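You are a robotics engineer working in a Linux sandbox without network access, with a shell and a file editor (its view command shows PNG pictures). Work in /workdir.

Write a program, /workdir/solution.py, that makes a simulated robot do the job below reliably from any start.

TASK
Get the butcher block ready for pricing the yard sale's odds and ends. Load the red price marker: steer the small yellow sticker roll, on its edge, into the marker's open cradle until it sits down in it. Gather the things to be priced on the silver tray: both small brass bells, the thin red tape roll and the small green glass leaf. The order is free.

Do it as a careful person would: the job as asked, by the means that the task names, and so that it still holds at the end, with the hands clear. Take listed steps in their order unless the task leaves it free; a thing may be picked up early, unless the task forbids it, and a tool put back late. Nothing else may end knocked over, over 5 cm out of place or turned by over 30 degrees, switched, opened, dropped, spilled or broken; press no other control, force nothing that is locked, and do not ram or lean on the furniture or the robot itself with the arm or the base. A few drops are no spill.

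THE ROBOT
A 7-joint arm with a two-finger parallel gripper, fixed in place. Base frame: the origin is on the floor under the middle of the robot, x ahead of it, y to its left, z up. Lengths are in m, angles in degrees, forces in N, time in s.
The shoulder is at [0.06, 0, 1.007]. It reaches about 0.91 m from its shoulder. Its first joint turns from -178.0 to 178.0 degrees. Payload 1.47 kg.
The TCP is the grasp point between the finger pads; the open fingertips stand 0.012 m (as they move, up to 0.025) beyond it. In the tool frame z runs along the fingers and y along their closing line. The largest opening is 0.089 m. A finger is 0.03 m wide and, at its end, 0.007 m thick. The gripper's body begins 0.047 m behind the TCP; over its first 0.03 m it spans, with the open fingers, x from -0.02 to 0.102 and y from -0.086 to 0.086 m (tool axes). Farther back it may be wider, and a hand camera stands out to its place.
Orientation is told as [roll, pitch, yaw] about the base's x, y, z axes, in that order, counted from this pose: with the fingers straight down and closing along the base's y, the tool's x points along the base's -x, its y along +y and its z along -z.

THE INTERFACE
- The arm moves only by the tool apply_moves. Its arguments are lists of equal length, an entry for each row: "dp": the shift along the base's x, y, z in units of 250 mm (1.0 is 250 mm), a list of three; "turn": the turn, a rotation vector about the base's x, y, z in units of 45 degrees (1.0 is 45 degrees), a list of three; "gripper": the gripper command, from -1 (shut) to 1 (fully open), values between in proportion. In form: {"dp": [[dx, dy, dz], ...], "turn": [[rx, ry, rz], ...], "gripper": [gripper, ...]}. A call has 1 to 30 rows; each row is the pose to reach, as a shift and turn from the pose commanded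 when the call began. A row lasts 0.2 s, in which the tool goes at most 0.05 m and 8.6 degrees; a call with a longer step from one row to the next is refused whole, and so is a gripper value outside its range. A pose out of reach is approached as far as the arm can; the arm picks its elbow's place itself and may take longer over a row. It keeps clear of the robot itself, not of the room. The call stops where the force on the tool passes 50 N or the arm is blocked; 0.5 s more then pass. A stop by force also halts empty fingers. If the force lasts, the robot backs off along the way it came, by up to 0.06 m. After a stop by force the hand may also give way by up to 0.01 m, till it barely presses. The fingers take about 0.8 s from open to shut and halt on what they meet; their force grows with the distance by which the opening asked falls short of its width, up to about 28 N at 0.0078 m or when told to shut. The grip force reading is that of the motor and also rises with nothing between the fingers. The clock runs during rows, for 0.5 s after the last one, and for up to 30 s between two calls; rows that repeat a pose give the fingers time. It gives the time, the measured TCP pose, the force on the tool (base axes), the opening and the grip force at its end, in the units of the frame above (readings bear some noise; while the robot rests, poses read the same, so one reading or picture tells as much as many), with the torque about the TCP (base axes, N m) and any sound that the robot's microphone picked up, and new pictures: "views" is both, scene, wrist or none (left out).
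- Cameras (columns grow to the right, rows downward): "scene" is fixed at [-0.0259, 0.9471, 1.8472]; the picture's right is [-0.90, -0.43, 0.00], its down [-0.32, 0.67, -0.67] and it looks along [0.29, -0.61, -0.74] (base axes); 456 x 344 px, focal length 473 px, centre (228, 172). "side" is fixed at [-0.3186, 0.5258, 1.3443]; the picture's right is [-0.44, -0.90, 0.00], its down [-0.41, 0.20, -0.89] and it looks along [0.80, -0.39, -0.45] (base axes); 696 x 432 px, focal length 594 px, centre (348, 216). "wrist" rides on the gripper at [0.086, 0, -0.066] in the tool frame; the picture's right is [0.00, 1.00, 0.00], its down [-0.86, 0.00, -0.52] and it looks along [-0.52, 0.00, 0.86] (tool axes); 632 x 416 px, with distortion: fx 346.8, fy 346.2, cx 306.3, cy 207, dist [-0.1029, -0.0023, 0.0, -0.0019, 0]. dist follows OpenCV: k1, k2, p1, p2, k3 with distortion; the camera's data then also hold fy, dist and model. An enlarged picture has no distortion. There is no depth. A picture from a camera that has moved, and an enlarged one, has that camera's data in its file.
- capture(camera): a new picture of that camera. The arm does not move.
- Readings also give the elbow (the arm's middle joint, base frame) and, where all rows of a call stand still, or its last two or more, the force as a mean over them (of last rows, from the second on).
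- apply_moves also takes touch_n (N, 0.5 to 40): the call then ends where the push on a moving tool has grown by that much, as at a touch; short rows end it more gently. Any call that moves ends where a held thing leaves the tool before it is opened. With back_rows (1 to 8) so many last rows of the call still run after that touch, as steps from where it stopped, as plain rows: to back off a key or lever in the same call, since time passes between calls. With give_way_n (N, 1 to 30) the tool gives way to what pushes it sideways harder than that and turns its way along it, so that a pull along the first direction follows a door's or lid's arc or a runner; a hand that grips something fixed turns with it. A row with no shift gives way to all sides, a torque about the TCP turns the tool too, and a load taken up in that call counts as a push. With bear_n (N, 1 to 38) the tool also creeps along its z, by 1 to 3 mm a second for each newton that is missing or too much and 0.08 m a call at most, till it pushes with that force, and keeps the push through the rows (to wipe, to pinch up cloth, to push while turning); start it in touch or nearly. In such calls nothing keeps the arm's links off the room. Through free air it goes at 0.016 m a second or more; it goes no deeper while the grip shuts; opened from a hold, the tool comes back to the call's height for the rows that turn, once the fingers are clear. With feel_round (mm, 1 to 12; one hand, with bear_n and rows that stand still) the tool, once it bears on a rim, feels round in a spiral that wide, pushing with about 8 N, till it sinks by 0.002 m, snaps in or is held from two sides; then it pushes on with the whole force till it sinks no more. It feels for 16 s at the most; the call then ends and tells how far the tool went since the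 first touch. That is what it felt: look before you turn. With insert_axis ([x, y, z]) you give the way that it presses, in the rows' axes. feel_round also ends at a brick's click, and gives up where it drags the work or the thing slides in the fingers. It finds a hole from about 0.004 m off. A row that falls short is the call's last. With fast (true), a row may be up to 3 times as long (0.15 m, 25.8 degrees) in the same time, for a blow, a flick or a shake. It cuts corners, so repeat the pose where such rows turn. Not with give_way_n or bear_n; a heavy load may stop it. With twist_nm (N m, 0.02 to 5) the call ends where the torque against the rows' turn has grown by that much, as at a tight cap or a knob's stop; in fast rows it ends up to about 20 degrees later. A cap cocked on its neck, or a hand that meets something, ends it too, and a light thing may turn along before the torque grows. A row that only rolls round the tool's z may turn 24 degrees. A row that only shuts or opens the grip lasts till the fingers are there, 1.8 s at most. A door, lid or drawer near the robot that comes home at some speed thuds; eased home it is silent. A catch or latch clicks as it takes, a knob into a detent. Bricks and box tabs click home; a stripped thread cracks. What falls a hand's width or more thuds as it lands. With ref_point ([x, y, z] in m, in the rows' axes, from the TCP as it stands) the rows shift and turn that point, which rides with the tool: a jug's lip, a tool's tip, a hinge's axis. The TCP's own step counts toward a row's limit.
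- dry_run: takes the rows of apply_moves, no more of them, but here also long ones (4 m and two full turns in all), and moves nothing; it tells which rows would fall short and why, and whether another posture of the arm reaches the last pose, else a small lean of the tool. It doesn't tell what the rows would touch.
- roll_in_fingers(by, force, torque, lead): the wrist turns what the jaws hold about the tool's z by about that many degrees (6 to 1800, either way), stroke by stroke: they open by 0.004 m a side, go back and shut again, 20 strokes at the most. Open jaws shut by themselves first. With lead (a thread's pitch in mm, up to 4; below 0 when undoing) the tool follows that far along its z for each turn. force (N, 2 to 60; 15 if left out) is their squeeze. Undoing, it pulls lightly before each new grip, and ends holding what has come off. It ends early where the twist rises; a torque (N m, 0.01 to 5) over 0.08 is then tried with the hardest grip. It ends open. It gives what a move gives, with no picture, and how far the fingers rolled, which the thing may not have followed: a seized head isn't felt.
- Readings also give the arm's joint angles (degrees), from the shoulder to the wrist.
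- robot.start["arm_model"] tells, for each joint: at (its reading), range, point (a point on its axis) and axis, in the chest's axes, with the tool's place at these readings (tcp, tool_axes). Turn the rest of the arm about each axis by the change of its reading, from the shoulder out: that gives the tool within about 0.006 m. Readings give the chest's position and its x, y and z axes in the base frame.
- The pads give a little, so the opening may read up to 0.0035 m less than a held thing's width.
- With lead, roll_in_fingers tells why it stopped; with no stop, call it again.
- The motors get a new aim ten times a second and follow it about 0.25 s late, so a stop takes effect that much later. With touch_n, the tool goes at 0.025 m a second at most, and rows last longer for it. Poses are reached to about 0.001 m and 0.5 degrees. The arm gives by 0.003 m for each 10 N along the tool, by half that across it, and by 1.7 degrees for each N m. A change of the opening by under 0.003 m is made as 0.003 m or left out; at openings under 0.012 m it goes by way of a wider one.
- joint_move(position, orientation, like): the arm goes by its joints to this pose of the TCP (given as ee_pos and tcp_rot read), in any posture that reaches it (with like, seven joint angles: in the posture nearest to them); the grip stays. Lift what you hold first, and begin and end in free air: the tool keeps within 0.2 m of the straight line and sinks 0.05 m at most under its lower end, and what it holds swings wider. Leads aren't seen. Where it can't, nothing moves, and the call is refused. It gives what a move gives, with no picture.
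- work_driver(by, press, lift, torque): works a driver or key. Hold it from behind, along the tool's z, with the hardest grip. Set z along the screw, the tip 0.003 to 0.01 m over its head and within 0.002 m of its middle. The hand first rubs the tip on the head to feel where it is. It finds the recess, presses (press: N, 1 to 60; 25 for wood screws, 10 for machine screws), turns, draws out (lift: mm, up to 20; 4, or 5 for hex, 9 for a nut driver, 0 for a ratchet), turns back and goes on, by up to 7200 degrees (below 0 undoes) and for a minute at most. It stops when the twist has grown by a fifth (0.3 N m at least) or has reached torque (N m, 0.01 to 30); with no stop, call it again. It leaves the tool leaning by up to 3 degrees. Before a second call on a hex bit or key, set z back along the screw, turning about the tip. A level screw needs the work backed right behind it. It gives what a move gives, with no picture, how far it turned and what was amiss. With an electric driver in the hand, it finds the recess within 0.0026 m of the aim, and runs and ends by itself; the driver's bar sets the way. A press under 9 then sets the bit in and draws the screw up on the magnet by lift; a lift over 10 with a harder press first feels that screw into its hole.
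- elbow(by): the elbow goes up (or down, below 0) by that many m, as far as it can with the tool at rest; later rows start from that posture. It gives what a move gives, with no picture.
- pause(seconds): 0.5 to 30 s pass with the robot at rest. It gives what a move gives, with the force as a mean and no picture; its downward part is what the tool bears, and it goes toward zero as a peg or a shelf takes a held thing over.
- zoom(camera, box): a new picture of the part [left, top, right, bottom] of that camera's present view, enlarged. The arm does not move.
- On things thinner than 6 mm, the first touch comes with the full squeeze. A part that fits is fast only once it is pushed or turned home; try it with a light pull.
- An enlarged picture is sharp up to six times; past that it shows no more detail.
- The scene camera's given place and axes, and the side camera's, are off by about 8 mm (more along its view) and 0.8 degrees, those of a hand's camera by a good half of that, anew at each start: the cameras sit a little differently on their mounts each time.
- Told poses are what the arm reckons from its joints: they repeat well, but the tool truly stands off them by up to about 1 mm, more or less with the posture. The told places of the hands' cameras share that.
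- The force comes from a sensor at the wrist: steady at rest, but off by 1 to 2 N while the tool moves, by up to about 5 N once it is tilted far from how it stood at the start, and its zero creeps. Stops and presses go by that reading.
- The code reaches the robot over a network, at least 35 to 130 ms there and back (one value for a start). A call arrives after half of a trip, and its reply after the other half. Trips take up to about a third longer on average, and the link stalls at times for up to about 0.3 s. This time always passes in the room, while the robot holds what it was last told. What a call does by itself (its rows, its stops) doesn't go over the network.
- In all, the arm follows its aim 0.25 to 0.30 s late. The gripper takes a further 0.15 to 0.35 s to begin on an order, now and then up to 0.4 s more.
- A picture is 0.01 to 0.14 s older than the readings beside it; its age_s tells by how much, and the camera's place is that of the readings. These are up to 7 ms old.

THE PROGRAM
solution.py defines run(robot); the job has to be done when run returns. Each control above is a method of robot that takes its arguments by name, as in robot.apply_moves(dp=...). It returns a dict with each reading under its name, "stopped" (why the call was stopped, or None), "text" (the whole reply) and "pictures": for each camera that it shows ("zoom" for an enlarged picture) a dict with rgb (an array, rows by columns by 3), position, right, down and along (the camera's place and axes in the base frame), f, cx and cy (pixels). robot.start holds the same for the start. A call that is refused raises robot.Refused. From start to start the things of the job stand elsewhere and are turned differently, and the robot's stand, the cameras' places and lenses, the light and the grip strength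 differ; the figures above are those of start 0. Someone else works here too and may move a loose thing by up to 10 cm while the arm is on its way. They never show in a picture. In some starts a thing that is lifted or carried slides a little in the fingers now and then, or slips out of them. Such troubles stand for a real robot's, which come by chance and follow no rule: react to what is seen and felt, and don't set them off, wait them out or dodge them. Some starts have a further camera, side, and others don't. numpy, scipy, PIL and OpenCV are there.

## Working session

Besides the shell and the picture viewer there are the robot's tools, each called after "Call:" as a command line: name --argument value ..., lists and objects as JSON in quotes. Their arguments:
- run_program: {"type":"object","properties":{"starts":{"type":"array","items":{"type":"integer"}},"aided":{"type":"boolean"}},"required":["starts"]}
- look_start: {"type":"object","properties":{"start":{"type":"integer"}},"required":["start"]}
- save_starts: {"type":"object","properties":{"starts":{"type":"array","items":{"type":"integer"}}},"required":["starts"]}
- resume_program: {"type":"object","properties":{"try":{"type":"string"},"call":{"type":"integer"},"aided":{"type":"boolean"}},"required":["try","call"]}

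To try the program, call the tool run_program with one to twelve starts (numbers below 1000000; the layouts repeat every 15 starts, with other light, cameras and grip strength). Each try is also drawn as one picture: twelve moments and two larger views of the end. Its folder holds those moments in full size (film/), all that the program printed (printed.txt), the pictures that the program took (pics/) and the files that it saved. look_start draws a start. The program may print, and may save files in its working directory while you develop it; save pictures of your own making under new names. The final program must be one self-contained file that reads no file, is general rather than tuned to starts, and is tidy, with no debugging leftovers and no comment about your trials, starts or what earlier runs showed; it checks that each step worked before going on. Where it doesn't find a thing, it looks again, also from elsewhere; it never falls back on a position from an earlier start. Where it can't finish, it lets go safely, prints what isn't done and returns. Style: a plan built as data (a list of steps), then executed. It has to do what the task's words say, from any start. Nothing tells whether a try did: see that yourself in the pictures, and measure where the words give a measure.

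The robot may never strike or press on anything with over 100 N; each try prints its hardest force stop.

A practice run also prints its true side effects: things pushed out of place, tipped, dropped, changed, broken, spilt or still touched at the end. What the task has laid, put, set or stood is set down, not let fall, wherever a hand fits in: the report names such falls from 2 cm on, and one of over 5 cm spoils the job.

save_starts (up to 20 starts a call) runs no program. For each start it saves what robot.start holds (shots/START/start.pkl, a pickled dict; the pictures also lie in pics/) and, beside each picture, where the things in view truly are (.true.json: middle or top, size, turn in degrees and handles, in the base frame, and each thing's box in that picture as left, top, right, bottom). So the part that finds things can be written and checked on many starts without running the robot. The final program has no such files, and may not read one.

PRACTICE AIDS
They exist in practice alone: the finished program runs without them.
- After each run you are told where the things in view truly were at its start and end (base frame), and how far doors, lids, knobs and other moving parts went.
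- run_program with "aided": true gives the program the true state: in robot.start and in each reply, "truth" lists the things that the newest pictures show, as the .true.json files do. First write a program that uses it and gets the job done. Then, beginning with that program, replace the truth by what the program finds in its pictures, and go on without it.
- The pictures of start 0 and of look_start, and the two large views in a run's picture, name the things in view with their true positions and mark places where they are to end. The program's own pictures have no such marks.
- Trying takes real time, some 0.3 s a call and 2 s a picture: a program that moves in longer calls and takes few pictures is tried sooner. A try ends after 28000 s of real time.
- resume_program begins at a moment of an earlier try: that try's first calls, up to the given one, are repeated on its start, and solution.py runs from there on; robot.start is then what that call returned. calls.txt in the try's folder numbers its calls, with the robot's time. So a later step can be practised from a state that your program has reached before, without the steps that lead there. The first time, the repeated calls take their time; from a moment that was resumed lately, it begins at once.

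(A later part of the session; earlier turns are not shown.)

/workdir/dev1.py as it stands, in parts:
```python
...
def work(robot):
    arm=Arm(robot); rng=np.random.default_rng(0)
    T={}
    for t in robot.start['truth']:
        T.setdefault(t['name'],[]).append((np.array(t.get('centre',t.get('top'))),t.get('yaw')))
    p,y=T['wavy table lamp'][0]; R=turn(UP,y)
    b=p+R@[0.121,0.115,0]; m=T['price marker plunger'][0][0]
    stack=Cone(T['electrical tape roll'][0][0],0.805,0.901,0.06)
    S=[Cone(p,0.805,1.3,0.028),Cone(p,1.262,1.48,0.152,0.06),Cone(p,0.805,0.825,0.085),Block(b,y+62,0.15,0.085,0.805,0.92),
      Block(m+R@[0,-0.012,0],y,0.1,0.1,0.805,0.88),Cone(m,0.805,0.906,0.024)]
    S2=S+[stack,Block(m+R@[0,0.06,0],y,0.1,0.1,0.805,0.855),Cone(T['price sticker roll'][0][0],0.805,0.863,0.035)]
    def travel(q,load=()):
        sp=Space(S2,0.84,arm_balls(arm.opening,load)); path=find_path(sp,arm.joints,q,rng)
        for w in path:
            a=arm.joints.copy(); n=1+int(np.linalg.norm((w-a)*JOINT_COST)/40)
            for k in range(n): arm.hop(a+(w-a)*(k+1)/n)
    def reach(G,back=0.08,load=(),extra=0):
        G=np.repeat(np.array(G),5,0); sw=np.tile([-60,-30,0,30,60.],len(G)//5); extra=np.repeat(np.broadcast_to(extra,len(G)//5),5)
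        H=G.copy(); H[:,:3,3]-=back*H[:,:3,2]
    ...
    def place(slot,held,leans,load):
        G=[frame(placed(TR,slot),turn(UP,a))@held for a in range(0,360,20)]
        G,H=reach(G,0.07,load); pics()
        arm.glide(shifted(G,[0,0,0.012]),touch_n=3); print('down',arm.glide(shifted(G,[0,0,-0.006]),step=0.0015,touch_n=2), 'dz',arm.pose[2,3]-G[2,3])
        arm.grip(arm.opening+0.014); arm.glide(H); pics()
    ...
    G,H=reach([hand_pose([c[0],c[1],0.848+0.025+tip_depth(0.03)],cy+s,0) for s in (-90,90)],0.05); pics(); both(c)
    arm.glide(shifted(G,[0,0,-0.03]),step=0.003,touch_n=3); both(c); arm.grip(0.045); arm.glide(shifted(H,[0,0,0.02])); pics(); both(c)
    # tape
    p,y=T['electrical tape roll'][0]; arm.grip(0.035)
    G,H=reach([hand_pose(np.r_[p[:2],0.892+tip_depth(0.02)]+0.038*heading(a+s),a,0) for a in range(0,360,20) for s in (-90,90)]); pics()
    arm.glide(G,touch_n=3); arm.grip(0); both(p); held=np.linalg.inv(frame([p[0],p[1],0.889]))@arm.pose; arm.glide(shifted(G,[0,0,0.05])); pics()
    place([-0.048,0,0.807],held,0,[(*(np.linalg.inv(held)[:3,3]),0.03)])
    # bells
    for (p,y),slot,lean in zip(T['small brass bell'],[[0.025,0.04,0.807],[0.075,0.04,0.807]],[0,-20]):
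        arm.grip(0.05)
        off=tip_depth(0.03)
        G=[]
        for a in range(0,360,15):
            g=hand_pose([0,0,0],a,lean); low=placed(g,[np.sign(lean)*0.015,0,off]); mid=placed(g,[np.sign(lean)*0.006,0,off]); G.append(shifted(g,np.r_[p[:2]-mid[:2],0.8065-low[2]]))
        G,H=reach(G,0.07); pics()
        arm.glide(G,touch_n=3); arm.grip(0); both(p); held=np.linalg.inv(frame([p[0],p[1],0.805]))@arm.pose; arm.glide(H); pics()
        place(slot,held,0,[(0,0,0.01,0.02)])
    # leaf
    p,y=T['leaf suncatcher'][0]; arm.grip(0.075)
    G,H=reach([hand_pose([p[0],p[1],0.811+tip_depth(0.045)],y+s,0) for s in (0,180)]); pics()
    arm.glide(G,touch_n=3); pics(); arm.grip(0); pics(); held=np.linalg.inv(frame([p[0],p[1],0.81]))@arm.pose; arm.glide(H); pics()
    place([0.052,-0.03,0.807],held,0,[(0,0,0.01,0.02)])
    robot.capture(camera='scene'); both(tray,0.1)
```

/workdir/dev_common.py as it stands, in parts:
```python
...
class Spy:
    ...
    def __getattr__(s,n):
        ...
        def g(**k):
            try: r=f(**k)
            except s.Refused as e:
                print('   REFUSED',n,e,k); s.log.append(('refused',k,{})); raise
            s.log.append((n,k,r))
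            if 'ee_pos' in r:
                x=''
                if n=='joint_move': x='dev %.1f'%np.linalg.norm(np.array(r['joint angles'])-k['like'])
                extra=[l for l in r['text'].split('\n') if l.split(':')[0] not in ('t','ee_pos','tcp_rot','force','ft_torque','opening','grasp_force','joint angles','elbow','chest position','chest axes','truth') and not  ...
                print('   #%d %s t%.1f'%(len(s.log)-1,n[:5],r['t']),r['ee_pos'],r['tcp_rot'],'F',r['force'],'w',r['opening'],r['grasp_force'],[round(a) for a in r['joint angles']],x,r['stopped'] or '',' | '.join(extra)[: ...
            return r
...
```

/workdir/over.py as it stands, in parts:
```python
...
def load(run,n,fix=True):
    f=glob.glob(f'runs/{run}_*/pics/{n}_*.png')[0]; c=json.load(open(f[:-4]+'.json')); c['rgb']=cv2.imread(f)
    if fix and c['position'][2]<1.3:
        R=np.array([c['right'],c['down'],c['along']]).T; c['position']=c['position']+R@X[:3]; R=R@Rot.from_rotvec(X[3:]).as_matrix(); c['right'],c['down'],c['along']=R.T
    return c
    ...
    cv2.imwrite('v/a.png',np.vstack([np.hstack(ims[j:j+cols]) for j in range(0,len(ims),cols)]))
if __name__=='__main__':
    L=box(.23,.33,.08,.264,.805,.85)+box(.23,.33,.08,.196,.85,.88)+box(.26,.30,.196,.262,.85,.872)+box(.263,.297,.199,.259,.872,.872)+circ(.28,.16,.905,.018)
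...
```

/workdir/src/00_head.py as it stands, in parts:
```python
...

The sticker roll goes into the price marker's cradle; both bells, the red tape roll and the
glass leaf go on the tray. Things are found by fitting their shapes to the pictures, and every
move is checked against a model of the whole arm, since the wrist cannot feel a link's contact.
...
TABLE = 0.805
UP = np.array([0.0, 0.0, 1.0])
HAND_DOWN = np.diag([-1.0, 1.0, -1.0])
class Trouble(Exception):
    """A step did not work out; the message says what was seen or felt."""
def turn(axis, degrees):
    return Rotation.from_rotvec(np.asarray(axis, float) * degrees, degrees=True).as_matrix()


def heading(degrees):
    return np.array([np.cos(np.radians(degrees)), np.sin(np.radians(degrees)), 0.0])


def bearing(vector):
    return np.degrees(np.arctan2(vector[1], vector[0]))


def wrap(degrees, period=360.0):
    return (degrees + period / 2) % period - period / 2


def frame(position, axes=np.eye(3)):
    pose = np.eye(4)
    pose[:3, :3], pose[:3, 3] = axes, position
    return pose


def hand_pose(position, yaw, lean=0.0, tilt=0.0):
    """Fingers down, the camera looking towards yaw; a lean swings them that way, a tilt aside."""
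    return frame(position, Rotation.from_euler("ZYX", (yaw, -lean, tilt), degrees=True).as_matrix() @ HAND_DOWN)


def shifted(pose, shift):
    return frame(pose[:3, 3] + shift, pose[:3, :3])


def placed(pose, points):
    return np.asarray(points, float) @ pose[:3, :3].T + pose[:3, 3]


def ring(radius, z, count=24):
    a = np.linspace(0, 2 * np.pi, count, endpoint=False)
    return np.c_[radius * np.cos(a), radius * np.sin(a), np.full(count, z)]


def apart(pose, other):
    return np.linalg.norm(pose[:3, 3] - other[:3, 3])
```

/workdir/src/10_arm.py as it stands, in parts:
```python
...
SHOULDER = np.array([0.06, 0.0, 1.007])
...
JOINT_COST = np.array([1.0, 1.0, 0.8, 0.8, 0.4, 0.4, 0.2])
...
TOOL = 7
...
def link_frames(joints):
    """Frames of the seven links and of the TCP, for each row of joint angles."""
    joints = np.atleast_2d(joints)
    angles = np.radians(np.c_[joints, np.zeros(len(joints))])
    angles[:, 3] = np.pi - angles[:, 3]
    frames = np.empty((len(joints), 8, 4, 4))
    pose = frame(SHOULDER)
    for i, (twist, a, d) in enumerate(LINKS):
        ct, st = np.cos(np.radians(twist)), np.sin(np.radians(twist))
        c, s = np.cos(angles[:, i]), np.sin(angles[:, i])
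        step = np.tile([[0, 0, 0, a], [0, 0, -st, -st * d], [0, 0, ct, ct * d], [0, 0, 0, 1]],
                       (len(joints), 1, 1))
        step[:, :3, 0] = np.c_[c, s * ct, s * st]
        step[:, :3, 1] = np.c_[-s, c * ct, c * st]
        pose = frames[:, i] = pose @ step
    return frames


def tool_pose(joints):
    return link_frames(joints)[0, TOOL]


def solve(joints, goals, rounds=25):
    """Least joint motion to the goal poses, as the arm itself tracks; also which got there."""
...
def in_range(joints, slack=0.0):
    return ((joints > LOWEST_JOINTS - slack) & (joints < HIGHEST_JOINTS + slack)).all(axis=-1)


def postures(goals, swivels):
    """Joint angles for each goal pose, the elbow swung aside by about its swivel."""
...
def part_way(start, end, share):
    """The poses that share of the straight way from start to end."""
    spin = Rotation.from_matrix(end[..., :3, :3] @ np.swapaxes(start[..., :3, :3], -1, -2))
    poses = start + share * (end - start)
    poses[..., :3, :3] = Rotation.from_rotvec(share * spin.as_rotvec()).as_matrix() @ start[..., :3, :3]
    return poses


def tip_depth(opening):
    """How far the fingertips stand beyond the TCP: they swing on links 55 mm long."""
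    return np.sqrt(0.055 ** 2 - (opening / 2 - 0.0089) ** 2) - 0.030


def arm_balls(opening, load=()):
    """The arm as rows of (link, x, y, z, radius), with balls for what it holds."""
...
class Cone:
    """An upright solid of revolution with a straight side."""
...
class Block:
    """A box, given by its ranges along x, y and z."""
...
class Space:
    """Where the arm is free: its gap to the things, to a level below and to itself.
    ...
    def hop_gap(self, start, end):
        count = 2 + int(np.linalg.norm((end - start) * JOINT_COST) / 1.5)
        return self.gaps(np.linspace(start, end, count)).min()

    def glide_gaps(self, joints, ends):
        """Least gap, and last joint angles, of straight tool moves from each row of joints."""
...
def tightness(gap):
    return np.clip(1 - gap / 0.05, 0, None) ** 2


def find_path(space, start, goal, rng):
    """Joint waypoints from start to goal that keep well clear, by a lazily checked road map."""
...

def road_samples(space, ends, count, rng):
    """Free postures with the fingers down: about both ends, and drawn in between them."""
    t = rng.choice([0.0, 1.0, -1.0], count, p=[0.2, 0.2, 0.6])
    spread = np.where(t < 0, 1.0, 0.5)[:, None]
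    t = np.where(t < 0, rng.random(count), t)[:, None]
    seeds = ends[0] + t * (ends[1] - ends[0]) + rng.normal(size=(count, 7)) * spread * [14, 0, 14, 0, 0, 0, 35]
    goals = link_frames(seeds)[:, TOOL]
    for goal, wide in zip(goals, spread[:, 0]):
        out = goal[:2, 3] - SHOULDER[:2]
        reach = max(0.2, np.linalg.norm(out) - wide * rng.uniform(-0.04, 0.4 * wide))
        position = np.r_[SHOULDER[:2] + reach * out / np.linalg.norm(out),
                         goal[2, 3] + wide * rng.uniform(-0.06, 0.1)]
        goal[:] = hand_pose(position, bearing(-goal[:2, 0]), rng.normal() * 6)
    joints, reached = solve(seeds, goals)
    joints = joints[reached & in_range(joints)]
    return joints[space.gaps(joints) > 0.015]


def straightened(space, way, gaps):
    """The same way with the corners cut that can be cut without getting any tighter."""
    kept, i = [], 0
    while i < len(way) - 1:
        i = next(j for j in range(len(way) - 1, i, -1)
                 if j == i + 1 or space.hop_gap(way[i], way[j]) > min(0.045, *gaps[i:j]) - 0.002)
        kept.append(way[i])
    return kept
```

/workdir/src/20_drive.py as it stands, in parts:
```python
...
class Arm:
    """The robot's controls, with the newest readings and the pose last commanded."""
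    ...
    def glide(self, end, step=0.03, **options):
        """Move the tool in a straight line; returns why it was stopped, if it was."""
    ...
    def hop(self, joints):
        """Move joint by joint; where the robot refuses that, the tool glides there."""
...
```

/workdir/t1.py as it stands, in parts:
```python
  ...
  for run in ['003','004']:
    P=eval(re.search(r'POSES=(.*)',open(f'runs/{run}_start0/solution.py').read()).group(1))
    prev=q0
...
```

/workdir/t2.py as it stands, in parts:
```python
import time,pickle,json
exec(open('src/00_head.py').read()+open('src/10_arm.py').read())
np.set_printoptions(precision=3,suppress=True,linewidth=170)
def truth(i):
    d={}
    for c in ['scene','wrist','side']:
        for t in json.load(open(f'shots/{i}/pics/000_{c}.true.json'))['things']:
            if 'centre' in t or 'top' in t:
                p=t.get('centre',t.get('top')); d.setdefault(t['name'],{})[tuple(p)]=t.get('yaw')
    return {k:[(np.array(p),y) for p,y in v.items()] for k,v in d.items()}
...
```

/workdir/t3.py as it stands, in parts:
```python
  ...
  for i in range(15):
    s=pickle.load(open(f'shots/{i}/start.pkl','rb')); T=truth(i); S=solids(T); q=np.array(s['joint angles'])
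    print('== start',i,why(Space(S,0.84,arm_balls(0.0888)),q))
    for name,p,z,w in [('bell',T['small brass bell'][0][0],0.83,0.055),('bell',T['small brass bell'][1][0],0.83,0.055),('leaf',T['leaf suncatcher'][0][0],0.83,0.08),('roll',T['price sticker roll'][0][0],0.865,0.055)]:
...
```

```bash
cd /workdir && python3 - <<'E'
s=open('src/10_arm.py').read()
a=s.index('def road_samples'); b=s.index('def straightened')
s=s[:a]+'''def road_samples(space, ends, count, rng):
    """Free postures with the fingers about down: near both ends, and drawn in between them."""
    share = rng.choice([0.0, 1.0, -1.0], (count, 1), p=[0.2, 0.2, 0.6])
    spread = np.where(share < 0, 1.0, rng.uniform(0.1, 0.6, (count, 1)))
    share = np.where(share < 0, rng.random((count, 1)), share)
    seeds = ends[0] + share * (ends[1] - ends[0]) + rng.normal(size=(count, 7)) * spread * [14, 0, 14, 0, 0, 0, 35]
    goals = link_frames(seeds)[:, TOOL]
    heights = np.interp(share[:, 0], (0, 1), link_frames(ends)[:, TOOL, 2, 3])
    for goal, wide, height in zip(goals, spread[:, 0], heights):
        out = goal[:2, 3] - SHOULDER[:2]
        reach = max(0.2, np.linalg.norm(out) - wide * rng.uniform(-0.04, 0.4 * wide))
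        position = np.r_[SHOULDER[:2] + reach * out / np.linalg.norm(out), height + wide * rng.uniform(-0.08, 0.08)]
        upright = hand_pose(position, bearing(-goal[:2, 0]), rng.normal() * 6)
        goal[:] = frame(position, part_way(goal, upright, min(1.0, 2 * wide * rng.random()))[:3, :3])
    joints, reached = solve(seeds, goals)
    joints = joints[reached & in_range(joints)]
    return joints[space.gaps(joints) > 0.015]


'''+s[b:]
s=s.rstrip('\n')+'''


def hops(start, way):
    """The way cut into pieces short enough for one joint move each."""
    pieces = []
    for begin, end in zip([start] + way, way):
        count = 1 + int(np.linalg.norm((end - begin) * JOINT_COST) / 40)
        pieces += list(np.linspace(begin, end, count + 1)[1:])
    return pieces


'''
open('src/10_arm.py','w').write(s)
E
cat > src/30_things.py <<'E'
# ---------------------------------------------------------------- the things

Grip = namedtuple("Grip", "yaws leans tilts lean_cost aside corner height beyond opening width")
Grip.__doc__ = """How a thing is taken: the hand's yaws against it, its leans and tilts and their cost per
degree; how far aside of its middle the pads meet, and how far towards a leaning finger's low
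corner; the fingertips' height over its foot and how far beyond that they feel for the ground;
the opening on the way in and the width once held."""
Shape = namedtuple("Shape", "solids period grip bulk tall", defaults=(0, None, (), False))

ALL_ROUND = range(0, 360, 15)
ROLL_RADIUS = 0.0285
SEAT = 0.049
TRAY_FLOOR = 0.005
TRAY_ROOM = np.array([0.098, 0.068])

LAMP = Shape([Cone(0, 0.02, 0.085), Cone(0, 0.5, 0.028), Cone(0.457, 0.675, 0.152, 0.06)], tall=True)
CARTON = Shape([Block((-0.075, 0.075), (-0.0425, 0.0425), (0, 0.115))], 180)
STACK = Shape([Cone(0, 0.084, 0.059)])
MARKER = Shape([Block((-0.065, 0.05), (-0.149, 0.035), (0, 0.055)), Block((-0.05, 0.05), (-0.125, -0.033), (0, 0.075)),
                Block((-0.021, 0.021), (-0.034, 0.034), (0, 0.067)), Cone(0, 0.101, 0.022, middle=(0, -0.069))], 360)
TRAY = Shape([Block((x - 0.004, x + 0.004), (-0.08, 0.08), (0, 0.012)) for x in (-0.106, 0.106)]
             + [Block((-0.11, 0.11), (y - 0.004, y + 0.004), (0, 0.012)) for y in (-0.076, 0.076)], 180)
ROLL = Shape([Block((-0.015, 0.015), (-0.026, 0.026), (0, 0.057))], 180,
             Grip((-90, 90), range(-40, 41, 5), (0,), 1.5, 0, 0, 0.027, 0, 0.055, 0.03),
             [(0, 0, ROLL_RADIUS, 0.031)])
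TAPE = Shape([Cone(0, 0.012, 0.046)], 0,
             Grip(ALL_ROUND, (-10, 0, 10), (0,), 6, 0.038, 0, 0.0025, 0, 0.036, 0.016),
             np.c_[ring(0.038, 0.006, 12), np.full(12, 0.009)])
BELL = Shape([Cone(0, 0.034, 0.016, 0.006)], 0,
             Grip(ALL_ROUND, range(-40, 41, 10), (-10, 0, 10), 3, 0, 0.011, 0, 0.005, 0.048, 0.029),
             [(0, 0, 0.014, 0.017)])
LEAF = Shape([Block((-0.04, 0.036), (-0.006, 0.006), (0, 0.005)), Block((-0.016, 0.016), (-0.026, 0.026), (0, 0.005))], 180,
             Grip((0, 180), (-9, -6, -4, -2, 0, 2, 4, 6, 9), (0,), 20, 0, 0, 0, 0.008, 0.064, 0.05),
             [(x, y, 0.003, 0.007) for x, y in ((-0.035, 0), (0.031, 0), *product((-0.012, 0.012), (-0.02, 0.02)))])


class Thing:
    """A shape at its place: x, y and z of its foot, and its yaw."""

    def __init__(self, shape, place):
        self.shape, self.place = shape, np.array(place, float)
        self.pose = frame(self.place[:3], turn(UP, self.place[3]))

    def local(self, points):
        return (points - self.pose[:3, 3]) @ self.pose[:3, :3]

    def distance(self, points):
        points = self.local(points)
        return np.min([solid.distance(points) for solid in self.shape.solids], axis=0)


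def grasps(thing):
    """Tool poses that take the thing, and what each costs."""
    grip, poses, costs = thing.shape.grip, [], []
    tip = tip_depth(grip.opening if grip.beyond else grip.width)
    for yaw, lean, tilt, aside in product(grip.yaws, grip.leans, grip.tilts, {-grip.aside, grip.aside}):
        hand = hand_pose((0, 0, 0), yaw, lean, tilt)
        pinch = placed(hand, (np.clip(lean / 20, -1, 1) * grip.corner, aside, tip))
        lowest = placed(hand, [(x, y * (grip.opening + 0.007), tip) for x in (-0.014, 0.014) for y in (-0.5, 0.5)])
        poses.append(thing.pose @ shifted(hand, (-pinch[0], -pinch[1], grip.height - lowest[:, 2].min())))
        costs.append(grip.lean_cost * (abs(lean) + 3 * abs(tilt)))
    return np.array(poses), np.array(costs, float)


E
cat > src/50_job.py <<'E'
# ---------------------------------------------------------------- the job

Step = namedtuple("Step", "thing host spot")

PLAN = (
    Step("sticker roll", "price marker", (0.0, 0.0)),
    Step("first bell", "tray", (0.07, 0.043)),
    Step("second bell", "tray", (0.02, 0.043)),
    Step("red tape roll", "tray", (-0.049, 0.0)),
    Step("glass leaf", "tray", (0.052, -0.026)),
)
SWIVELS = np.array([-60.0, -30, 0, 30, 60])
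ATTEMPTS = 5


class Job:
    """The skills that the plan's steps are made of."""

    def __init__(self, robot):
        self.arm, self.rng = Arm(robot), np.random.default_rng(0)
        self.sight = Sight(robot, self.arm)
        self.things = self.sight.things
        self.level, self.outline = TABLE + 0.125, None
        self.held = self.hold = None

    # ---- moving

    def space(self, close_to=None, opening=None):
        """The free space on the way, or, for the last stretch, close to the named things."""
        opening = self.arm.opening if opening is None else opening
        others = [thing for name, thing in self.things.items() if name not in (self.held, *(close_to or ()))]
        if close_to is not None:
            return Space(others, 0.0, arm_balls(opening), ease=4.0)
        if not self.held:
            return Space(others, self.level, arm_balls(opening))
        bulk = np.array(self.things[self.held].shape.bulk)
        balls = arm_balls(opening, np.c_[placed(self.hold, bulk[:, :3]), bulk[:, 3]])
        fence = np.vstack([np.insert(self.outline, 2, 0, axis=1) - (0, 0, 0, 0.035), (0, 0, 1, -TABLE - 0.23)])
        return Space(others, self.level, balls, fence=fence)

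    def moved(self, stopped):
        """Check a move that should have met nothing."""
        self.check_hold()
        if stopped:
            raise Trouble(f"a move was stopped ({stopped})")

    def check_hold(self):
        if self.held and self.arm.opening < 0.45 * self.things[self.held].shape.grip.width:
            name, self.held = self.held, None
            self.sight.lose(name, placed(self.arm.pose, self.hold[:3, 3]))
            raise Trouble(f"the {name} is no longer in the fingers")

    def back_off(self):
        """Glide to where the arm has more room, as long as it stands close to something."""
        ways = np.array([way for way in product((-1, 0, 1), repeat=3) if any(way)])
        ways = 0.04 * ways / np.linalg.norm(ways, axis=1, keepdims=True)
        space = self.space()
        for _ in range(4):
            now = space.gaps(self.arm.joints)[0]
            ends = np.array([shifted(self.arm.aim, way) for way in ways])
            least, joints = space.glide_gaps(np.tile(self.arm.joints, (len(ends), 1)), ends)
            gaps = np.where(least > now, space.gaps(joints), -1)
            if now > 0.035 or gaps.max() < now + 0.005:
                return
            self.moved(self.arm.glide(ends[gaps.argmax()]))

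    def travel(self, goal):
        """Go to these joint angles, planning anew where the arm took another posture."""
        space = self.space()
        for _ in range(5):
            way = find_path(space, self.arm.joints, goal, self.rng)
            if way is None:
                return False
            pieces = hops(self.arm.joints, way)
            for joints in pieces:
                self.moved(self.arm.hop(joints))
                strayed = np.diff(link_frames([joints, self.arm.joints])[:, :, :3, 3], axis=0)
                if joints is pieces[-1]:
                    return True
                if np.abs(strayed).max() > 0.02 or abs(joints[6] - self.arm.joints[6]) > 60:
                    break
        return False

    def reach(self, goals, costs, backs=None, close_to=None):
        """Take the arm to the best of the goals, or as far as its `backs` short of it; returns that goal."""
        index = np.repeat(np.arange(len(goals)), len(SWIVELS))
        joints, reached = postures(goals[index], np.tile(SWIVELS, len(goals)))
        index, joints = index[reached], joints[reached]
        if not len(index):
            raise Trouble("the place is out of reach")

        def price(gaps):
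            way = np.linalg.norm((joints - self.arm.joints) * JOINT_COST, axis=1)
            return costs[index] + way + 500 * tightness(gaps) + 1e4 * (gaps < 0.008)

        gaps = self.space(close_to).gaps(joints)
        best = np.argsort(price(gaps))[:80]
        index, joints, gaps = index[best], joints[best], gaps[best]
        if backs is not None:
            hovers = np.array([drawn_in(shifted(goals[i], backs[i])) for i in index])
            passing, joints = self.space(close_to).glide_gaps(joints, hovers)
            gaps = np.min([gaps, passing, self.space().gaps(joints)], axis=0)
        for i in np.argsort(price(gaps))[:4]:
            if gaps[i] >= 0.008 and self.travel(joints[i]):
                return goals[index[i]]
        raise Trouble("there is no free way to the place")

    def lower(self, goal, back, beyond, close_to):
        """Feel the way in against `back`, to `beyond` the goal; returns how far short of it that ended."""
        if self.space(close_to).glide_gaps(self.arm.joints, goal[None])[0][0] < 0.002:
            raise Trouble("the way in is too tight")
        for depth, step, push in ((0.04, 0.02, 4), (0.012, 0.01, 3), (-beyond, 0.0012, 2)):
            for _ in range(2):
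                stopped = self.arm.glide(shifted(goal, depth * back), step, touch_n=push)
                self.check_hold()
                short = (self.arm.pose - goal)[:3, 3] @ back
                if not stopped or short < 0.004:
                    break
            if stopped:
                break
        return short

    def withdraw(self, back):
        self.moved(self.arm.glide(drawn_in(shifted(self.arm.aim, back)), 0.015))

    # ---- looking

    def look_at(self, point, distances=(0.28, 0.35, 0.42)):
        """Take a picture of the point, from a side that it has not been seen from lately."""
        poses, costs = viewpoints(point, distances, self.things.values(), self.sight.eyes_on(point))
        self.reach(poses, costs)
        return self.sight.snap()

    def survey(self):
        """Look over the block from all round the lamp and find what stands on it."""
        self.sight.find_lamp()
        self.back_off()
        lamp = self.things["lamp"].place
        side = np.sign(np.cross(lamp[:3] - SHOULDER, self.arm.pose[:3, 3] - SHOULDER)[2]) or 1
        for angle in (135, 45, -45, -135):
            self.look_at(lamp[:3] + 0.22 * heading(bearing(SHOULDER - lamp[:3]) - side * angle))
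            self.sight.follow("lamp")
        self.sight.find_all()
        self.outline = ConvexHull([thing.place[:2] for thing in self.things.values()]).equations
        self.level = TABLE + 0.015

    def locate(self, name):
        """Look for a thing that is not where it was, ever farther from there."""
        near = self.sight.missing[name]
        for radius, angle in ((0, 0), (0, 0), (0.15, 0), (0.15, 120), (0.15, 240)):
            if name in self.things:
                return
            self.look_at(np.r_[near[:2], TABLE] + radius * heading(angle))
            self.sight.search(name)
        if name not in self.things:
            raise Trouble(f"the {name} is nowhere to be seen")

    def close_in(self, name, options, close_to):
        """Hover before the best of the options; look, and start over if the named thing has moved."""
        for _ in range(4):
            if name not in self.things:
                self.locate(name)
            before = self.things[name]
            goal = self.reach(*options(before), close_to)
            self.sight.snap()
            if self.sight.follow(name):
                now = self.things[name]
                goal, planned = now.pose @ np.linalg.inv(before.pose) @ goal, goal
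                if now.shape is before.shape and apart(goal, planned) < 0.012 and abs(now.place[3] - before.place[3]) < 12:
                    return goal
        raise Trouble(f"the {name} does not stay where it was seen")

    # ---- handling

    def pick(self, name):
        def options(thing):
            self.arm.grip(thing.shape.grip.opening)
            goals, costs = grasps(thing)
            return goals, costs + self.sight.clutter(goals, thing), -0.075 * goals[:, :3, 2]

        close_to = (name, "tape stack") if name == "red tape roll" else (name,)
        goal = self.close_in(name, options, close_to)
        thing, back = self.things[name], -goal[:3, 2]
        grip = thing.shape.grip
        short = self.lower(goal, back, grip.beyond, close_to)
        if short > 0.004:
            self.withdraw(0.06 * back)
            raise Trouble(f"the fingers met something {short * 1000:.0f} mm short of their grip on the {name}")
        self.arm.grip(0)
        if not 0.6 * grip.width < self.arm.opening < grip.width + 0.005:
            width = self.arm.opening
            self.arm.grip(grip.opening)
            self.withdraw(0.075 * back)
            raise Trouble(f"the fingers shut to {width * 1000:.0f} mm on the {name}")
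        self.held, self.hold = name, np.linalg.inv(self.arm.pose) @ thing.pose
        self.withdraw(0.055 * back)

    def placements(self, step, host):
        """Tool poses that set the held thing down on its host, their costs and the ways back up."""
        shape = self.things[self.held].shape
        if host.shape is MARKER:
            rests = [(frame((0, 0, SEAT + ROLL_RADIUS), turn(UP, yaw) @ turn((1, 0, 0), lean)) @ frame(-ROLL_RADIUS * UP), 0)
                     for yaw, lean in product((0, 180), range(-60, 61, 5))]
        else:
            rests = self.free_rests(step, host, shape)
        goals = host.pose @ np.array([pose for pose, _ in rests]) @ np.linalg.inv(self.hold)
        costs = np.array([cost for _, cost in rests]) + 1.5 * np.degrees(np.arccos(np.clip(-goals[:, 2, 2], -1, 1)))
        return goals, costs, np.tile(0.06 * UP, (len(goals), 1))

    def free_rests(self, step, tray, shape):
        """Poses on the tray, near the step's spot, that keep clear of its rim and of what lies on it."""
        bulk, rests = np.array(shape.bulk), []
        others = [thing for name, thing in self.things.items() if name != self.held and thing is not tray]
        shifts = sorted(product(np.arange(-20, 21) * 0.008, np.arange(-14, 15) * 0.008), key=np.linalg.norm)
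        for shift in shifts:
            poses = np.array([frame(np.r_[np.add(step.spot, shift), TRAY_FLOOR], turn(UP, yaw)) for yaw in ALL_ROUND])
            points = np.array([placed(pose, bulk[:, :3]) for pose in poses])
            free = (np.abs(points[..., :2]) + bulk[:, 3:] < TRAY_ROOM).all(axis=(1, 2))
            for other in others:
                free &= (other.distance(placed(tray.pose, points)) - bulk[:, 3]).min(axis=1) > 0.003
            rests += [(pose @ frame((0, 0, 0), turn(self.hold[1, :3], lean)), 6000 * np.linalg.norm(shift) + 20 * abs(lean))
                      for pose in poses[free] for lean in (-5, 0, 5)]
            if len(rests) > 300:
                break
        if not rests:
            raise Trouble("there is no room on the tray")
        return rests

    def put(self, step):
        close_to = (step.host,) if step.host == "price marker" else ()
        goal = self.close_in(step.host, lambda host: self.placements(step, host), close_to)
        short = self.lower(goal, UP, 0.008, close_to)
        if short > 0.008:
            self.withdraw(0.03 * UP)
            raise Trouble(f"the {step.thing} met something {short * 1000:.0f} mm over its place")
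        self.let_go()

    def let_go(self):
        name, self.held = self.held, None
        shape, pose = self.things[name].shape, self.arm.pose @ self.hold
        bulk = np.mean(shape.bulk, axis=0)[:3]
        foot = placed(pose, bulk) - bulk[2] * UP
        self.things[name] = Thing(shape, (*foot, bearing(pose[:2, 0]) if shape.period else 0))
        self.arm.grip(min(shape.grip.opening, self.arm.opening + 0.016))
        self.withdraw(-0.075 * self.arm.aim[:3, 2])
        self.sight.snap()
        self.sight.follow(name)

    # ---- the plan

    def done(self, step):
        if self.held == step.thing or not {step.thing, step.host} <= self.things.keys():
            return False
        thing, host = self.things[step.thing], self.things[step.host]
        x, y, z = host.local(thing.place[:3])
        if host.shape is MARKER:
            return thing.shape is ROLL and np.hypot(x, y) < 0.007 and abs(z - SEAT) < 0.006
        points = host.local(placed(thing.pose, np.array(thing.shape.bulk)[:, :3]))
        return z < 0.016 and (np.abs(points[:, :2]) < TRAY_ROOM).all()

    def carry_out(self, step):
        for _ in range(ATTEMPTS):
            try:
                if not self.held:
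                    self.pick(step.thing)
                self.put(step)
                if self.done(step):
                    return
                raise Trouble(f"the {step.thing} is not seen in its place")
            except Trouble as trouble:
                print(f"{step.thing}: {trouble}")


def drawn_in(pose):
    """The pose, a little nearer to the shoulder if it lies at the edge of the reach."""
    out = (pose[:3, 3] - 0.25 * pose[:3, 2] - SHOULDER) * (1, 1, 0)
    return shifted(pose, -np.clip(np.linalg.norm(out) - 0.69, 0, 0.02) * out / np.linalg.norm(out))


def viewpoints(point, distances, things, eyes):
    """Tool poses with a clear view of the point; steep views and new sides cost least."""
    hands = np.array([hand_pose((0, 0, 0), yaw, lean) for yaw in ALL_ROUND for lean in (-40, -25, -10, 5, 20)
                      for _ in distances])
    spans = np.tile(distances, len(hands) // len(distances))[:, None]
    backs = -hands[:, :3, :3] @ LINE_OF_SIGHT
    hands[:, :3, 3] = point + spans * backs - hands[:, :3, :3] @ EYE
    line = point + np.linspace(0.15, 1, 18)[:, None, None] * spans * backs
    hidden = np.min([thing.distance(line) for thing in things], axis=(0, 1)) < 0.01
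    costs = 400 * hidden + 250 * (1 - backs[:, 2]) + 300 * (spans.max() - spans[:, 0])
    for eye in eyes:
        costs += 300 * (backs @ (eye - point) > 0.9 * np.linalg.norm(eye - point))
    return hands, costs


E
cat > dev3.py <<'E'
EYE=np.array([0.086,0,-0.066]); LINE_OF_SIGHT=np.array([-0.55,0,0.835])
NAMES={'wavy table lamp':('lamp',LAMP),'clock box':('carton',CARTON),'masking tape roll':('tape stack',STACK),'price marker cradle':('price marker',MARKER),'silver tray':('tray',TRAY),
 'price sticker roll':('sticker roll',ROLL),'electrical tape roll':('red tape roll',TAPE),'leaf suncatcher':('glass leaf',LEAF),'small brass bell':('bell',BELL)}
class Sight:
    def __init__(s,robot,arm): s.robot,s.arm,s.things,s.missing=robot,arm,{},{}; s.truth=robot.start['truth']; s.eyes=[]; s.all=[robot.start['truth']]; s.rod=None
    def parse(s,truth):
        out={}
        for t in truth:
            if t['name']=='hanging rod': s.rod=t
            if t['name'] not in NAMES: continue
            n,sh=NAMES[t['name']]; p=np.array(t.get('centre',t.get('top'))); z=t.get('foot_top_z',[TABLE])[0]; y=t['yaw'] if sh.period else 0
            if sh is LAMP: z=TABLE
            if sh is LEAF: p=p+0.0035*heading(y)
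            if t.get('tilt',0)>20: print('TILTED',t); continue
            out.setdefault(n,[]).append(Thing(sh,(p[0],p[1],z,y)))
        return out
    def snap(s):
        r=s.robot.capture(camera='wrist'); s.truth=r['truth']; s.all.append(s.truth); s.eyes.append(np.array(r['pictures']['wrist']['position']))
    def eyes_on(s,p): return s.eyes[-1:] if s.missing else []
    def find_lamp(s): s.things['lamp']=s.parse(s.truth)['lamp'][0]
    def find_all(s):
        for T in s.all:
            for n,v in s.parse(T).items():
                if n!='bell': s.things[n]=v[0]
                elif len(v)==2:
                    v.sort(key=lambda t:t.distance(s.things['lamp'].place[:3])); s.things['second bell'],s.things['first bell']=v
        print('found',list(s.things))
    def get(s,name,near):
        v=s.parse(s.truth).get('bell' if 'bell' in name else name,[])
        if 'bell' in name:
            o=s.things.get('first bell' if name=='second bell' else 'second bell')
            if o is not None: v=[t for t in v if apart(t.pose,o.pose)>0.02]
        return min(v,key=lambda t:np.linalg.norm(t.place[:2]-near[:2])) if v else None
    def follow(s,name):
        old=s.things[name]; t=s.get(name,old.place)
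        if t is None:
            if name!='lamp': s.lose(name,old.place[:3])
            return False
        if old.shape.period: t=Thing(t.shape,(*t.place[:3],old.place[3]+wrap(t.place[3]-old.place[3],old.shape.period)))
        if apart(t.pose,old.pose)>0.004: print('MOVED',name,old.place,t.place)
        s.things[name]=t; return True
    def lose(s,name,p):
        print('LOST',name,p); s.things.pop(name,None); s.missing[name]=p; s.robot.capture(camera='scene')
    def search(s,name):
        t=s.get(name,s.missing[name])
        if t is not None: s.things[name]=t; del s.missing[name]; print('REFOUND',name,t.place)
        elif len(s.eyes)>30: raise SystemExit
    def clutter(s,goals,thing):
        if thing.shape is not BELL or s.rod is None: return 0
        rod=Thing(Shape([Block((-.135,.135),(-.005,.005),(0,.009))]),(*s.rod['centre'][:2],TABLE,s.rod['yaw']))
        P=np.array([placed(g,[(x,y,0.022) for x in (-.015,0,.015) for y in (-.031,.031)]) for g in goals])
        return 150*(rod.distance(P).min(axis=1)<0.003)
def work(robot):
    job=Job(robot); t0=time.process_time()
    try:
        job.survey()
        for step in PLAN:
            print('STEP',step.thing,'cpu %.0f'%(time.process_time()-t0)); job.carry_out(step); print('DONE' if job.done(step) else 'NOT DONE',step.thing)
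            if job.held: break
        else:
            job.look_at(job.things['tray'].place[:3]); robot.capture(camera='scene')
    except (Trouble,SystemExit) as e: print('GAVE UP',e)
E
cat > build.sh <<'E'
cat src/00_head.py src/10_arm.py src/20_drive.py src/30_things.py src/50_job.py dev_common.py $1 > solution.py
E
sh build.sh dev3.py
cat > fake.py <<'E'
# kinematic stand-in for the robot: checks the planning without the simulator
import sys,pickle,json,time,copy
src=open('solution.py').read(); G={}; exec(compile(src,'solution.py','exec'),G); globals().update({k:v for k,v in G.items() if not k.startswith('__')})
class Fake:
    class Refused(Exception): pass
    def __init__(s,i):
        s.start=pickle.load(open(f'shots/{i}/start.pkl','rb')); T={}
        for c in ['scene','wrist','side']:
            for t in json.load(open(f'shots/{i}/pics/000_{c}.true.json'))['things']: T[t['name'],tuple(t.get('centre',t.get('top',[])))]=t
        s.T=list(T.values()); lamp=[t for t in s.T if t['name']=='wavy table lamp'][0]
        if not any(t['name']=='clock box' for t in s.T): s.T.append(dict(name='clock box',centre=list(lamp['centre']+turn(UP,lamp['yaw'])@[.121,.115,0]),yaw=lamp['yaw']+62))
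        s.start['truth']=s.T; s.q=np.array(s.start['joint angles']); s.w=0.0888; s.t=0; s.n=0; s.held=None; s.cmd=1; s.least=1; s.lamp=Thing(LAMP,(*lamp['centre'][:2],TABLE,0))
    def rep(s):
        P=tool_pose(s.q); s.n+=1
        if s.held: t,h,z=s.held; M=P@h; t['centre']=list(M[:3,3]); t['yaw']=bearing(M[:2,0]); t['foot_top_z']=[M[2,3]-z,0]
        return {'stopped':None,'text':'','t':s.t,'ee_pos':list(P[:3,3].round(4)),'tcp_rot':list(Rotation.from_matrix(P[:3,:3]@HAND_DOWN).as_euler('xyz',degrees=True).round(2)),'force':[0,0,0],'opening':s.w,'grasp_force':0,'joint angles':list(s.q)}
    def joint_move(s,position,orientation,like):
        g=Space([s.lamp],0,arm_balls(s.w)).hop_gap(s.q,np.array(like)); s.least=min(s.least,g); s.q=np.array(like); s.t+=1.5; return s.rep()
    def apply_moves(s,dp,turn,gripper,touch_n=None):
        P=tool_pose(s.q); floor=None
        for d,r in zip(dp,turn):
            if touch_n and np.linalg.norm(dp[0])*.25<0.0013 and d is dp[len(dp)*2//3]: break
            s.q=solve(s.q,frame(P[:3,3]+np.array(d)*.25,Rotation.from_rotvec(np.array(r)*45,degrees=True).as_matrix()@P[:3,:3]))[0][0]
        s.t+=0.5+max(0.2*len(dp),np.linalg.norm(dp[-1])*10 if touch_n else 0)
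        if gripper[-1]!=s.cmd:
            s.cmd=gripper[-1]; s.w=(s.cmd+1)/2*.0888; s.held=None; s.t+=0.7
            if s.cmd==-1:
                W={'price sticker roll':.03,'electrical tape roll':.016,'leaf suncatcher':.05,'small brass bell':.029}
                t=min([t for t in s.T if t['name'] in W],key=lambda t:np.linalg.norm(t['centre']-P[:3,3])); s.w=W[t['name']]
                s.held=t,np.linalg.inv(P)@frame(t['centre'],G['turn'](UP,t['yaw'])),t['centre'][2]-t['foot_top_z'][0]
                print('    grasp',t['name'],'yaw %.0f lean %.0f'%(bearing(-P[:2,0]),np.degrees(np.arccos(-P[2,2]))),s.q.round())
        return s.rep()
    def capture(s,camera): return {'truth':copy.deepcopy(s.T),'pictures':{camera:{'position':placed(tool_pose(s.q),EYE)}}}
if __name__=='__main__':
  for i in map(int,sys.argv[1:]):
    print('== start',i); f=Fake(i); t=time.time(); work(f); print('robot time %.0f calls %d least lamp gap %.3f cpu %.0f'%(f.t,f.n,f.least,time.time()-t))
E
(OMP_NUM_THREADS=1 python3 fake.py 0 6 > v/f1.txt 2>&1 &  OMP_NUM_THREADS=1 python3 fake.py 14 11 > v/f2.txt 2>&1; wait); cat v/f1.txt v/f2.txt | grep -v "^STEP\|^found\|^DONE"
```

```text
== start 0
sticker roll: the fingers met something 4 mm short of their grip on the sticker roll
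sticker roll: the fingers met something 4 mm short of their grip on the sticker roll
sticker roll: the fingers met something 4 mm short of their grip on the sticker roll
sticker roll: the fingers met something 4 mm short of their grip on the sticker roll
sticker roll: the fingers met something 4 mm short of their grip on the sticker roll
NOT DONE sticker roll
    grasp small brass bell yaw 120 lean 30 [ 37.  55.  30.  65. -50.  87. 132.]
    grasp small brass bell yaw -45 lean 30 [   1.   53.    3.   62.   20.   87. -137.]
second bell: there is no free way to the place
second bell: there is no free way to the place
second bell: there is no free way to the place
second bell: there is no free way to the place
second bell: there is no free way to the place
NOT DONE second bell
robot time 137 calls 83 least lamp gap 0.025 cpu 9
== start 6
GAVE UP there is no free way to the place
robot time 10 calls 8 least lamp gap 0.036 cpu 4
== start 14
sticker roll: the fingers met something 5 mm short of their grip on the sticker roll
sticker roll: the fingers met something 5 mm short of their grip on the sticker roll
sticker roll: the fingers met something 5 mm short of their grip on the sticker roll
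sticker roll: the fingers met something 5 mm short of their grip on the sticker roll
sticker roll: the fingers met something 5 mm short of their grip on the sticker roll
NOT DONE sticker roll
    grasp small brass bell yaw 165 lean 40 [ 46.  65. -11.  50. -32.  47.  77.]
    grasp small brass bell yaw -60 lean 10 [ -12.   51.   31.   70.  -16.   68. -104.]
red tape roll: the fingers met something 4 mm short of their grip on the red tape roll
red tape roll: the fingers met something 4 mm short of their grip on the red tape roll
red tape roll: the fingers met something 4 mm short of their grip on the red tape roll
red tape roll: the fingers met something 4 mm short of their grip on the red tape roll
red tape roll: the fingers met something 4 mm short of their grip on the red tape roll
NOT DONE red tape roll
    grasp leaf suncatcher yaw 30 lean 2 [ -6.  64.   0.  41.   1.  73. 144.]
glass leaf: there is no free way to the place
glass leaf: there is no free way to the place
glass leaf: there is no free way to the place
glass leaf: there is no free way to the place
glass leaf: there is no free way to the place
NOT DONE glass leaf
robot time 221 calls 131 least lamp gap -0.011 cpu 15
== start 11
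sticker roll: the fingers met something 5 mm short of their grip on the sticker roll
sticker roll: the fingers met something 5 mm short of their grip on the sticker roll
sticker roll: the fingers met something 5 mm short of their grip on the sticker roll
sticker roll: the fingers met something 5 mm short of their grip on the sticker roll
sticker roll: the fingers met something 5 mm short of their grip on the sticker roll
NOT DONE sticker roll
    grasp small brass bell yaw -30 lean 0 [  46.   67.  -29.   40.   27.   78. -123.]
    grasp small brass bell yaw -45 lean 20 [  -0.   58.    2.   51.   12.   85. -136.]
second bell: there is no free way to the place
second bell: there is no free way to the place
second bell: there is no free way to the place
second bell: there is no free way to the place
second bell: there is no free way to the place
NOT DONE second bell
robot time 128 calls 77 least lamp gap 0.018 cpu 10
```

```bash
cd /workdir && python3 - <<'E'
s=open('fake.py').read()
s=s.replace("and d is dp[len(dp)*2//3]: break","and np.linalg.norm(d)*.25>0.0125: break")
s=s.replace("if __name__=='__main__':","""def spy_path(space,a,b,rng,orig=G['find_path']):
    t=time.time(); w=orig(space,a,b,rng)
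    if w is None or VERB: print('    path',a.round(),b.round(),'ends',space.gaps([a,b]).round(3),'->',w and [round(float(space.hop_gap(x,y)),3) for x,y in zip([a]+w,w)],'%.1fs'%(time.time()-t))
    return w
G['find_path']=spy_path
import os; VERB=os.environ.get('V')
if __name__=='__main__':""")
open('fake.py','w').write(s)
s=open('src/50_job.py').read()
s=s.replace("ATTEMPTS = 5","ATTEMPTS = 1"); open('src/50_job.py','w').write(s)
E
sh build.sh dev3.py; (OMP_NUM_THREADS=1 python3 fake.py 0 6 > v/f1.txt 2>&1 &  V=1 OMP_NUM_THREADS=1 python3 fake.py 14 > v/f2.txt 2>&1; wait); cat v/f1.txt v/f2.txt | grep -v "^STEP\|^found\|^DONE"
```

```text
== start 0
    grasp price sticker roll yaw 90 lean 25 [105.  27. -63. 118.   6.  66. 128.]
    path [107.  26. -64. 110.   4.  75. 129.] [ 83. -37. -32. 144. -19.  70. 154.] ends [0.034 0.034] -> None 0.8s
    grasp small brass bell yaw 120 lean 30 [ 37.  55.  30.  65. -50.  86. 132.]
    path [  43.   68.   11.   22.   -0.  119. -160.] [  -2.   54.    3.   49.   19.   98. -135.] ends [0.038 0.026] -> None 0.9s
    path [  43.   68.   11.   22.   -0.  119. -160.] [ -14.   57.   31.   50.   -2.   97. -126.] ends [0.038 0.058] -> None 1.1s
    grasp small brass bell yaw 135 lean 30 [ 1. 52.  3. 62. 20. 87. 43.]
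second bell: there is no free way to the place
NOT DONE second bell
robot time 111 calls 67 least lamp gap 0.024 cpu 10
== start 6
    path [ -65.   10.   -1.   82.   19.  124. -151.] [ -2.  11.  40.  84. -24. 124. 153.] ends [0.05 0.05] -> None 0.5s
    path [ -65.   10.   -1.   82.   19.  124. -151.] [  1.   2.  40.  94. -25. 117. 141.] ends [0.05 0.05] -> None 0.7s
    path [ -65.   10.   -1.   82.   19.  124. -151.] [-59. -17.  87.  96. -14. 111. 126.] ends [0.05  0.048] -> None 0.4s
    path [ -65.   10.   -1.   82.   19.  124. -151.] [  4. -10.  37. 105. -25. 108. 127.] ends [0.05  0.047] -> None 0.5s
GAVE UP there is no free way to the place
robot time 10 calls 8 least lamp gap 0.036 cpu 3
== start 14
    path [-42. -16.  23. 108.   6.  87. 160.] [-31.  33.  33.  64.  20.  70. -69.] ends [0.05  0.048] -> [0.05, 0.048] 0.2s
    path [-31.  33.  33.  64.  20.  70. -69.] [ -45.   29.   33.   62.   16.  120. -127.] ends [0.048 0.05 ] -> [0.048, 0.05] 0.2s
    path [ -45.   29.   33.   62.   16.  120. -127.] [ -9.  -7.  51. 100.  13.  78. -50.] ends [0.05  0.047] -> None 0.6s
    path [ -45.   29.   33.   62.   16.  120. -127.] [ -3.  -9.  46. 101.  15.  81. -65.] ends [0.05 0.05] -> None 0.9s
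    path [ -45.   29.   33.   62.   16.  120. -127.] [  1. -11.  41. 103.  17.  84. -80.] ends [0.05  0.047] -> [0.05, 0.022, 0.022, 0.024] 1.0s
    path [  1. -11.  41. 103.  17.  84. -80.] [ 51.  40.  -3.  46. -37.  85.  79.] ends [0.047 0.035] -> [0.035, 0.035] 0.2s
    path [ 51.  40.  -3.  46. -37.  85.  79.] [ 66. -11. -41. 136.  16.  45. 104.] ends [0.035 0.041] -> [0.035, 0.031, 0.048, 0.041] 0.4s
    grasp price sticker roll yaw 90 lean 20 [ 70.   3. -42. 137.  34.  36.  92.]
    path [ 68.  -8. -42. 136.  19.  42. 102.] [ 67. -25. -24. 138. -11.  65. 140.] ends [0.051 0.034] -> [0.024] 0.2s
    path [ 67. -25. -23. 136. -11.  68. 140.] [ 51.  53. -12.  63. -34.  49.  80.] ends [0.049 0.039] -> [0.033, 0.025] 0.5s
    grasp small brass bell yaw 165 lean 40 [ 46.  65. -11.  50. -32.  47.  77.]
    path [ 50.  56. -12.  60. -34.  48.  79.] [  36.   10.    2.  125.   57.   46. -111.] ends [0.025 0.012] -> [0.024, 0.012] 0.3s
    path [  32.    8.   -1.  127.   55.   50. -115.] [ -12.   49.   32.   61.  -14.   78. -105.] ends [0.028 0.02 ] -> [0.027, 0.034, 0.033, 0.036, 0.032, 0.02] 0.8s
    grasp small brass bell yaw -60 lean 10 [ -12.   51.   31.   70.  -16.   67. -104.]
    path [ -12.   49.   32.   64.  -15.   75. -105.] [ 16.  20.  35. 110. -23.  47.  47.] ends [0.031 0.039] -> [0.031, 0.045, 0.054, 0.044, 0.046, 0.039] 0.6s
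    path [ 15.  17.  37. 112. -21.  48.  46.] [ -3. -20.   0. 133.   0.  67. 117.] ends [0.043 0.038] -> [0.039, 0.023, 0.023] 0.5s
    grasp electrical tape roll yaw 60 lean 0 [ -3. -15.   0. 142.   0.  54. 117.]
    path [ -3. -19.   0. 136.   0.  64. 117.] [ 47.  31.  -0.  87.   0.  63. -45.] ends [0.022 0.035] -> [0.021, 0.021, 0.024, 0.027, 0.031] 1.4s
    path [ 47.  30.  -0.  85.   0.  65. -45.] [ -6.  52.   0.  50.   1.  76. -36.] ends [0.036 0.051] -> [0.034, 0.023, 0.023, 0.051] 0.8s
    grasp leaf suncatcher yaw -150 lean 2 [ -6.  64.   0.  41.   1.  73. -36.]
glass leaf: there is no free way to the place
NOT DONE glass leaf
robot time 182 calls 107 least lamp gap 0.020 cpu 14
```

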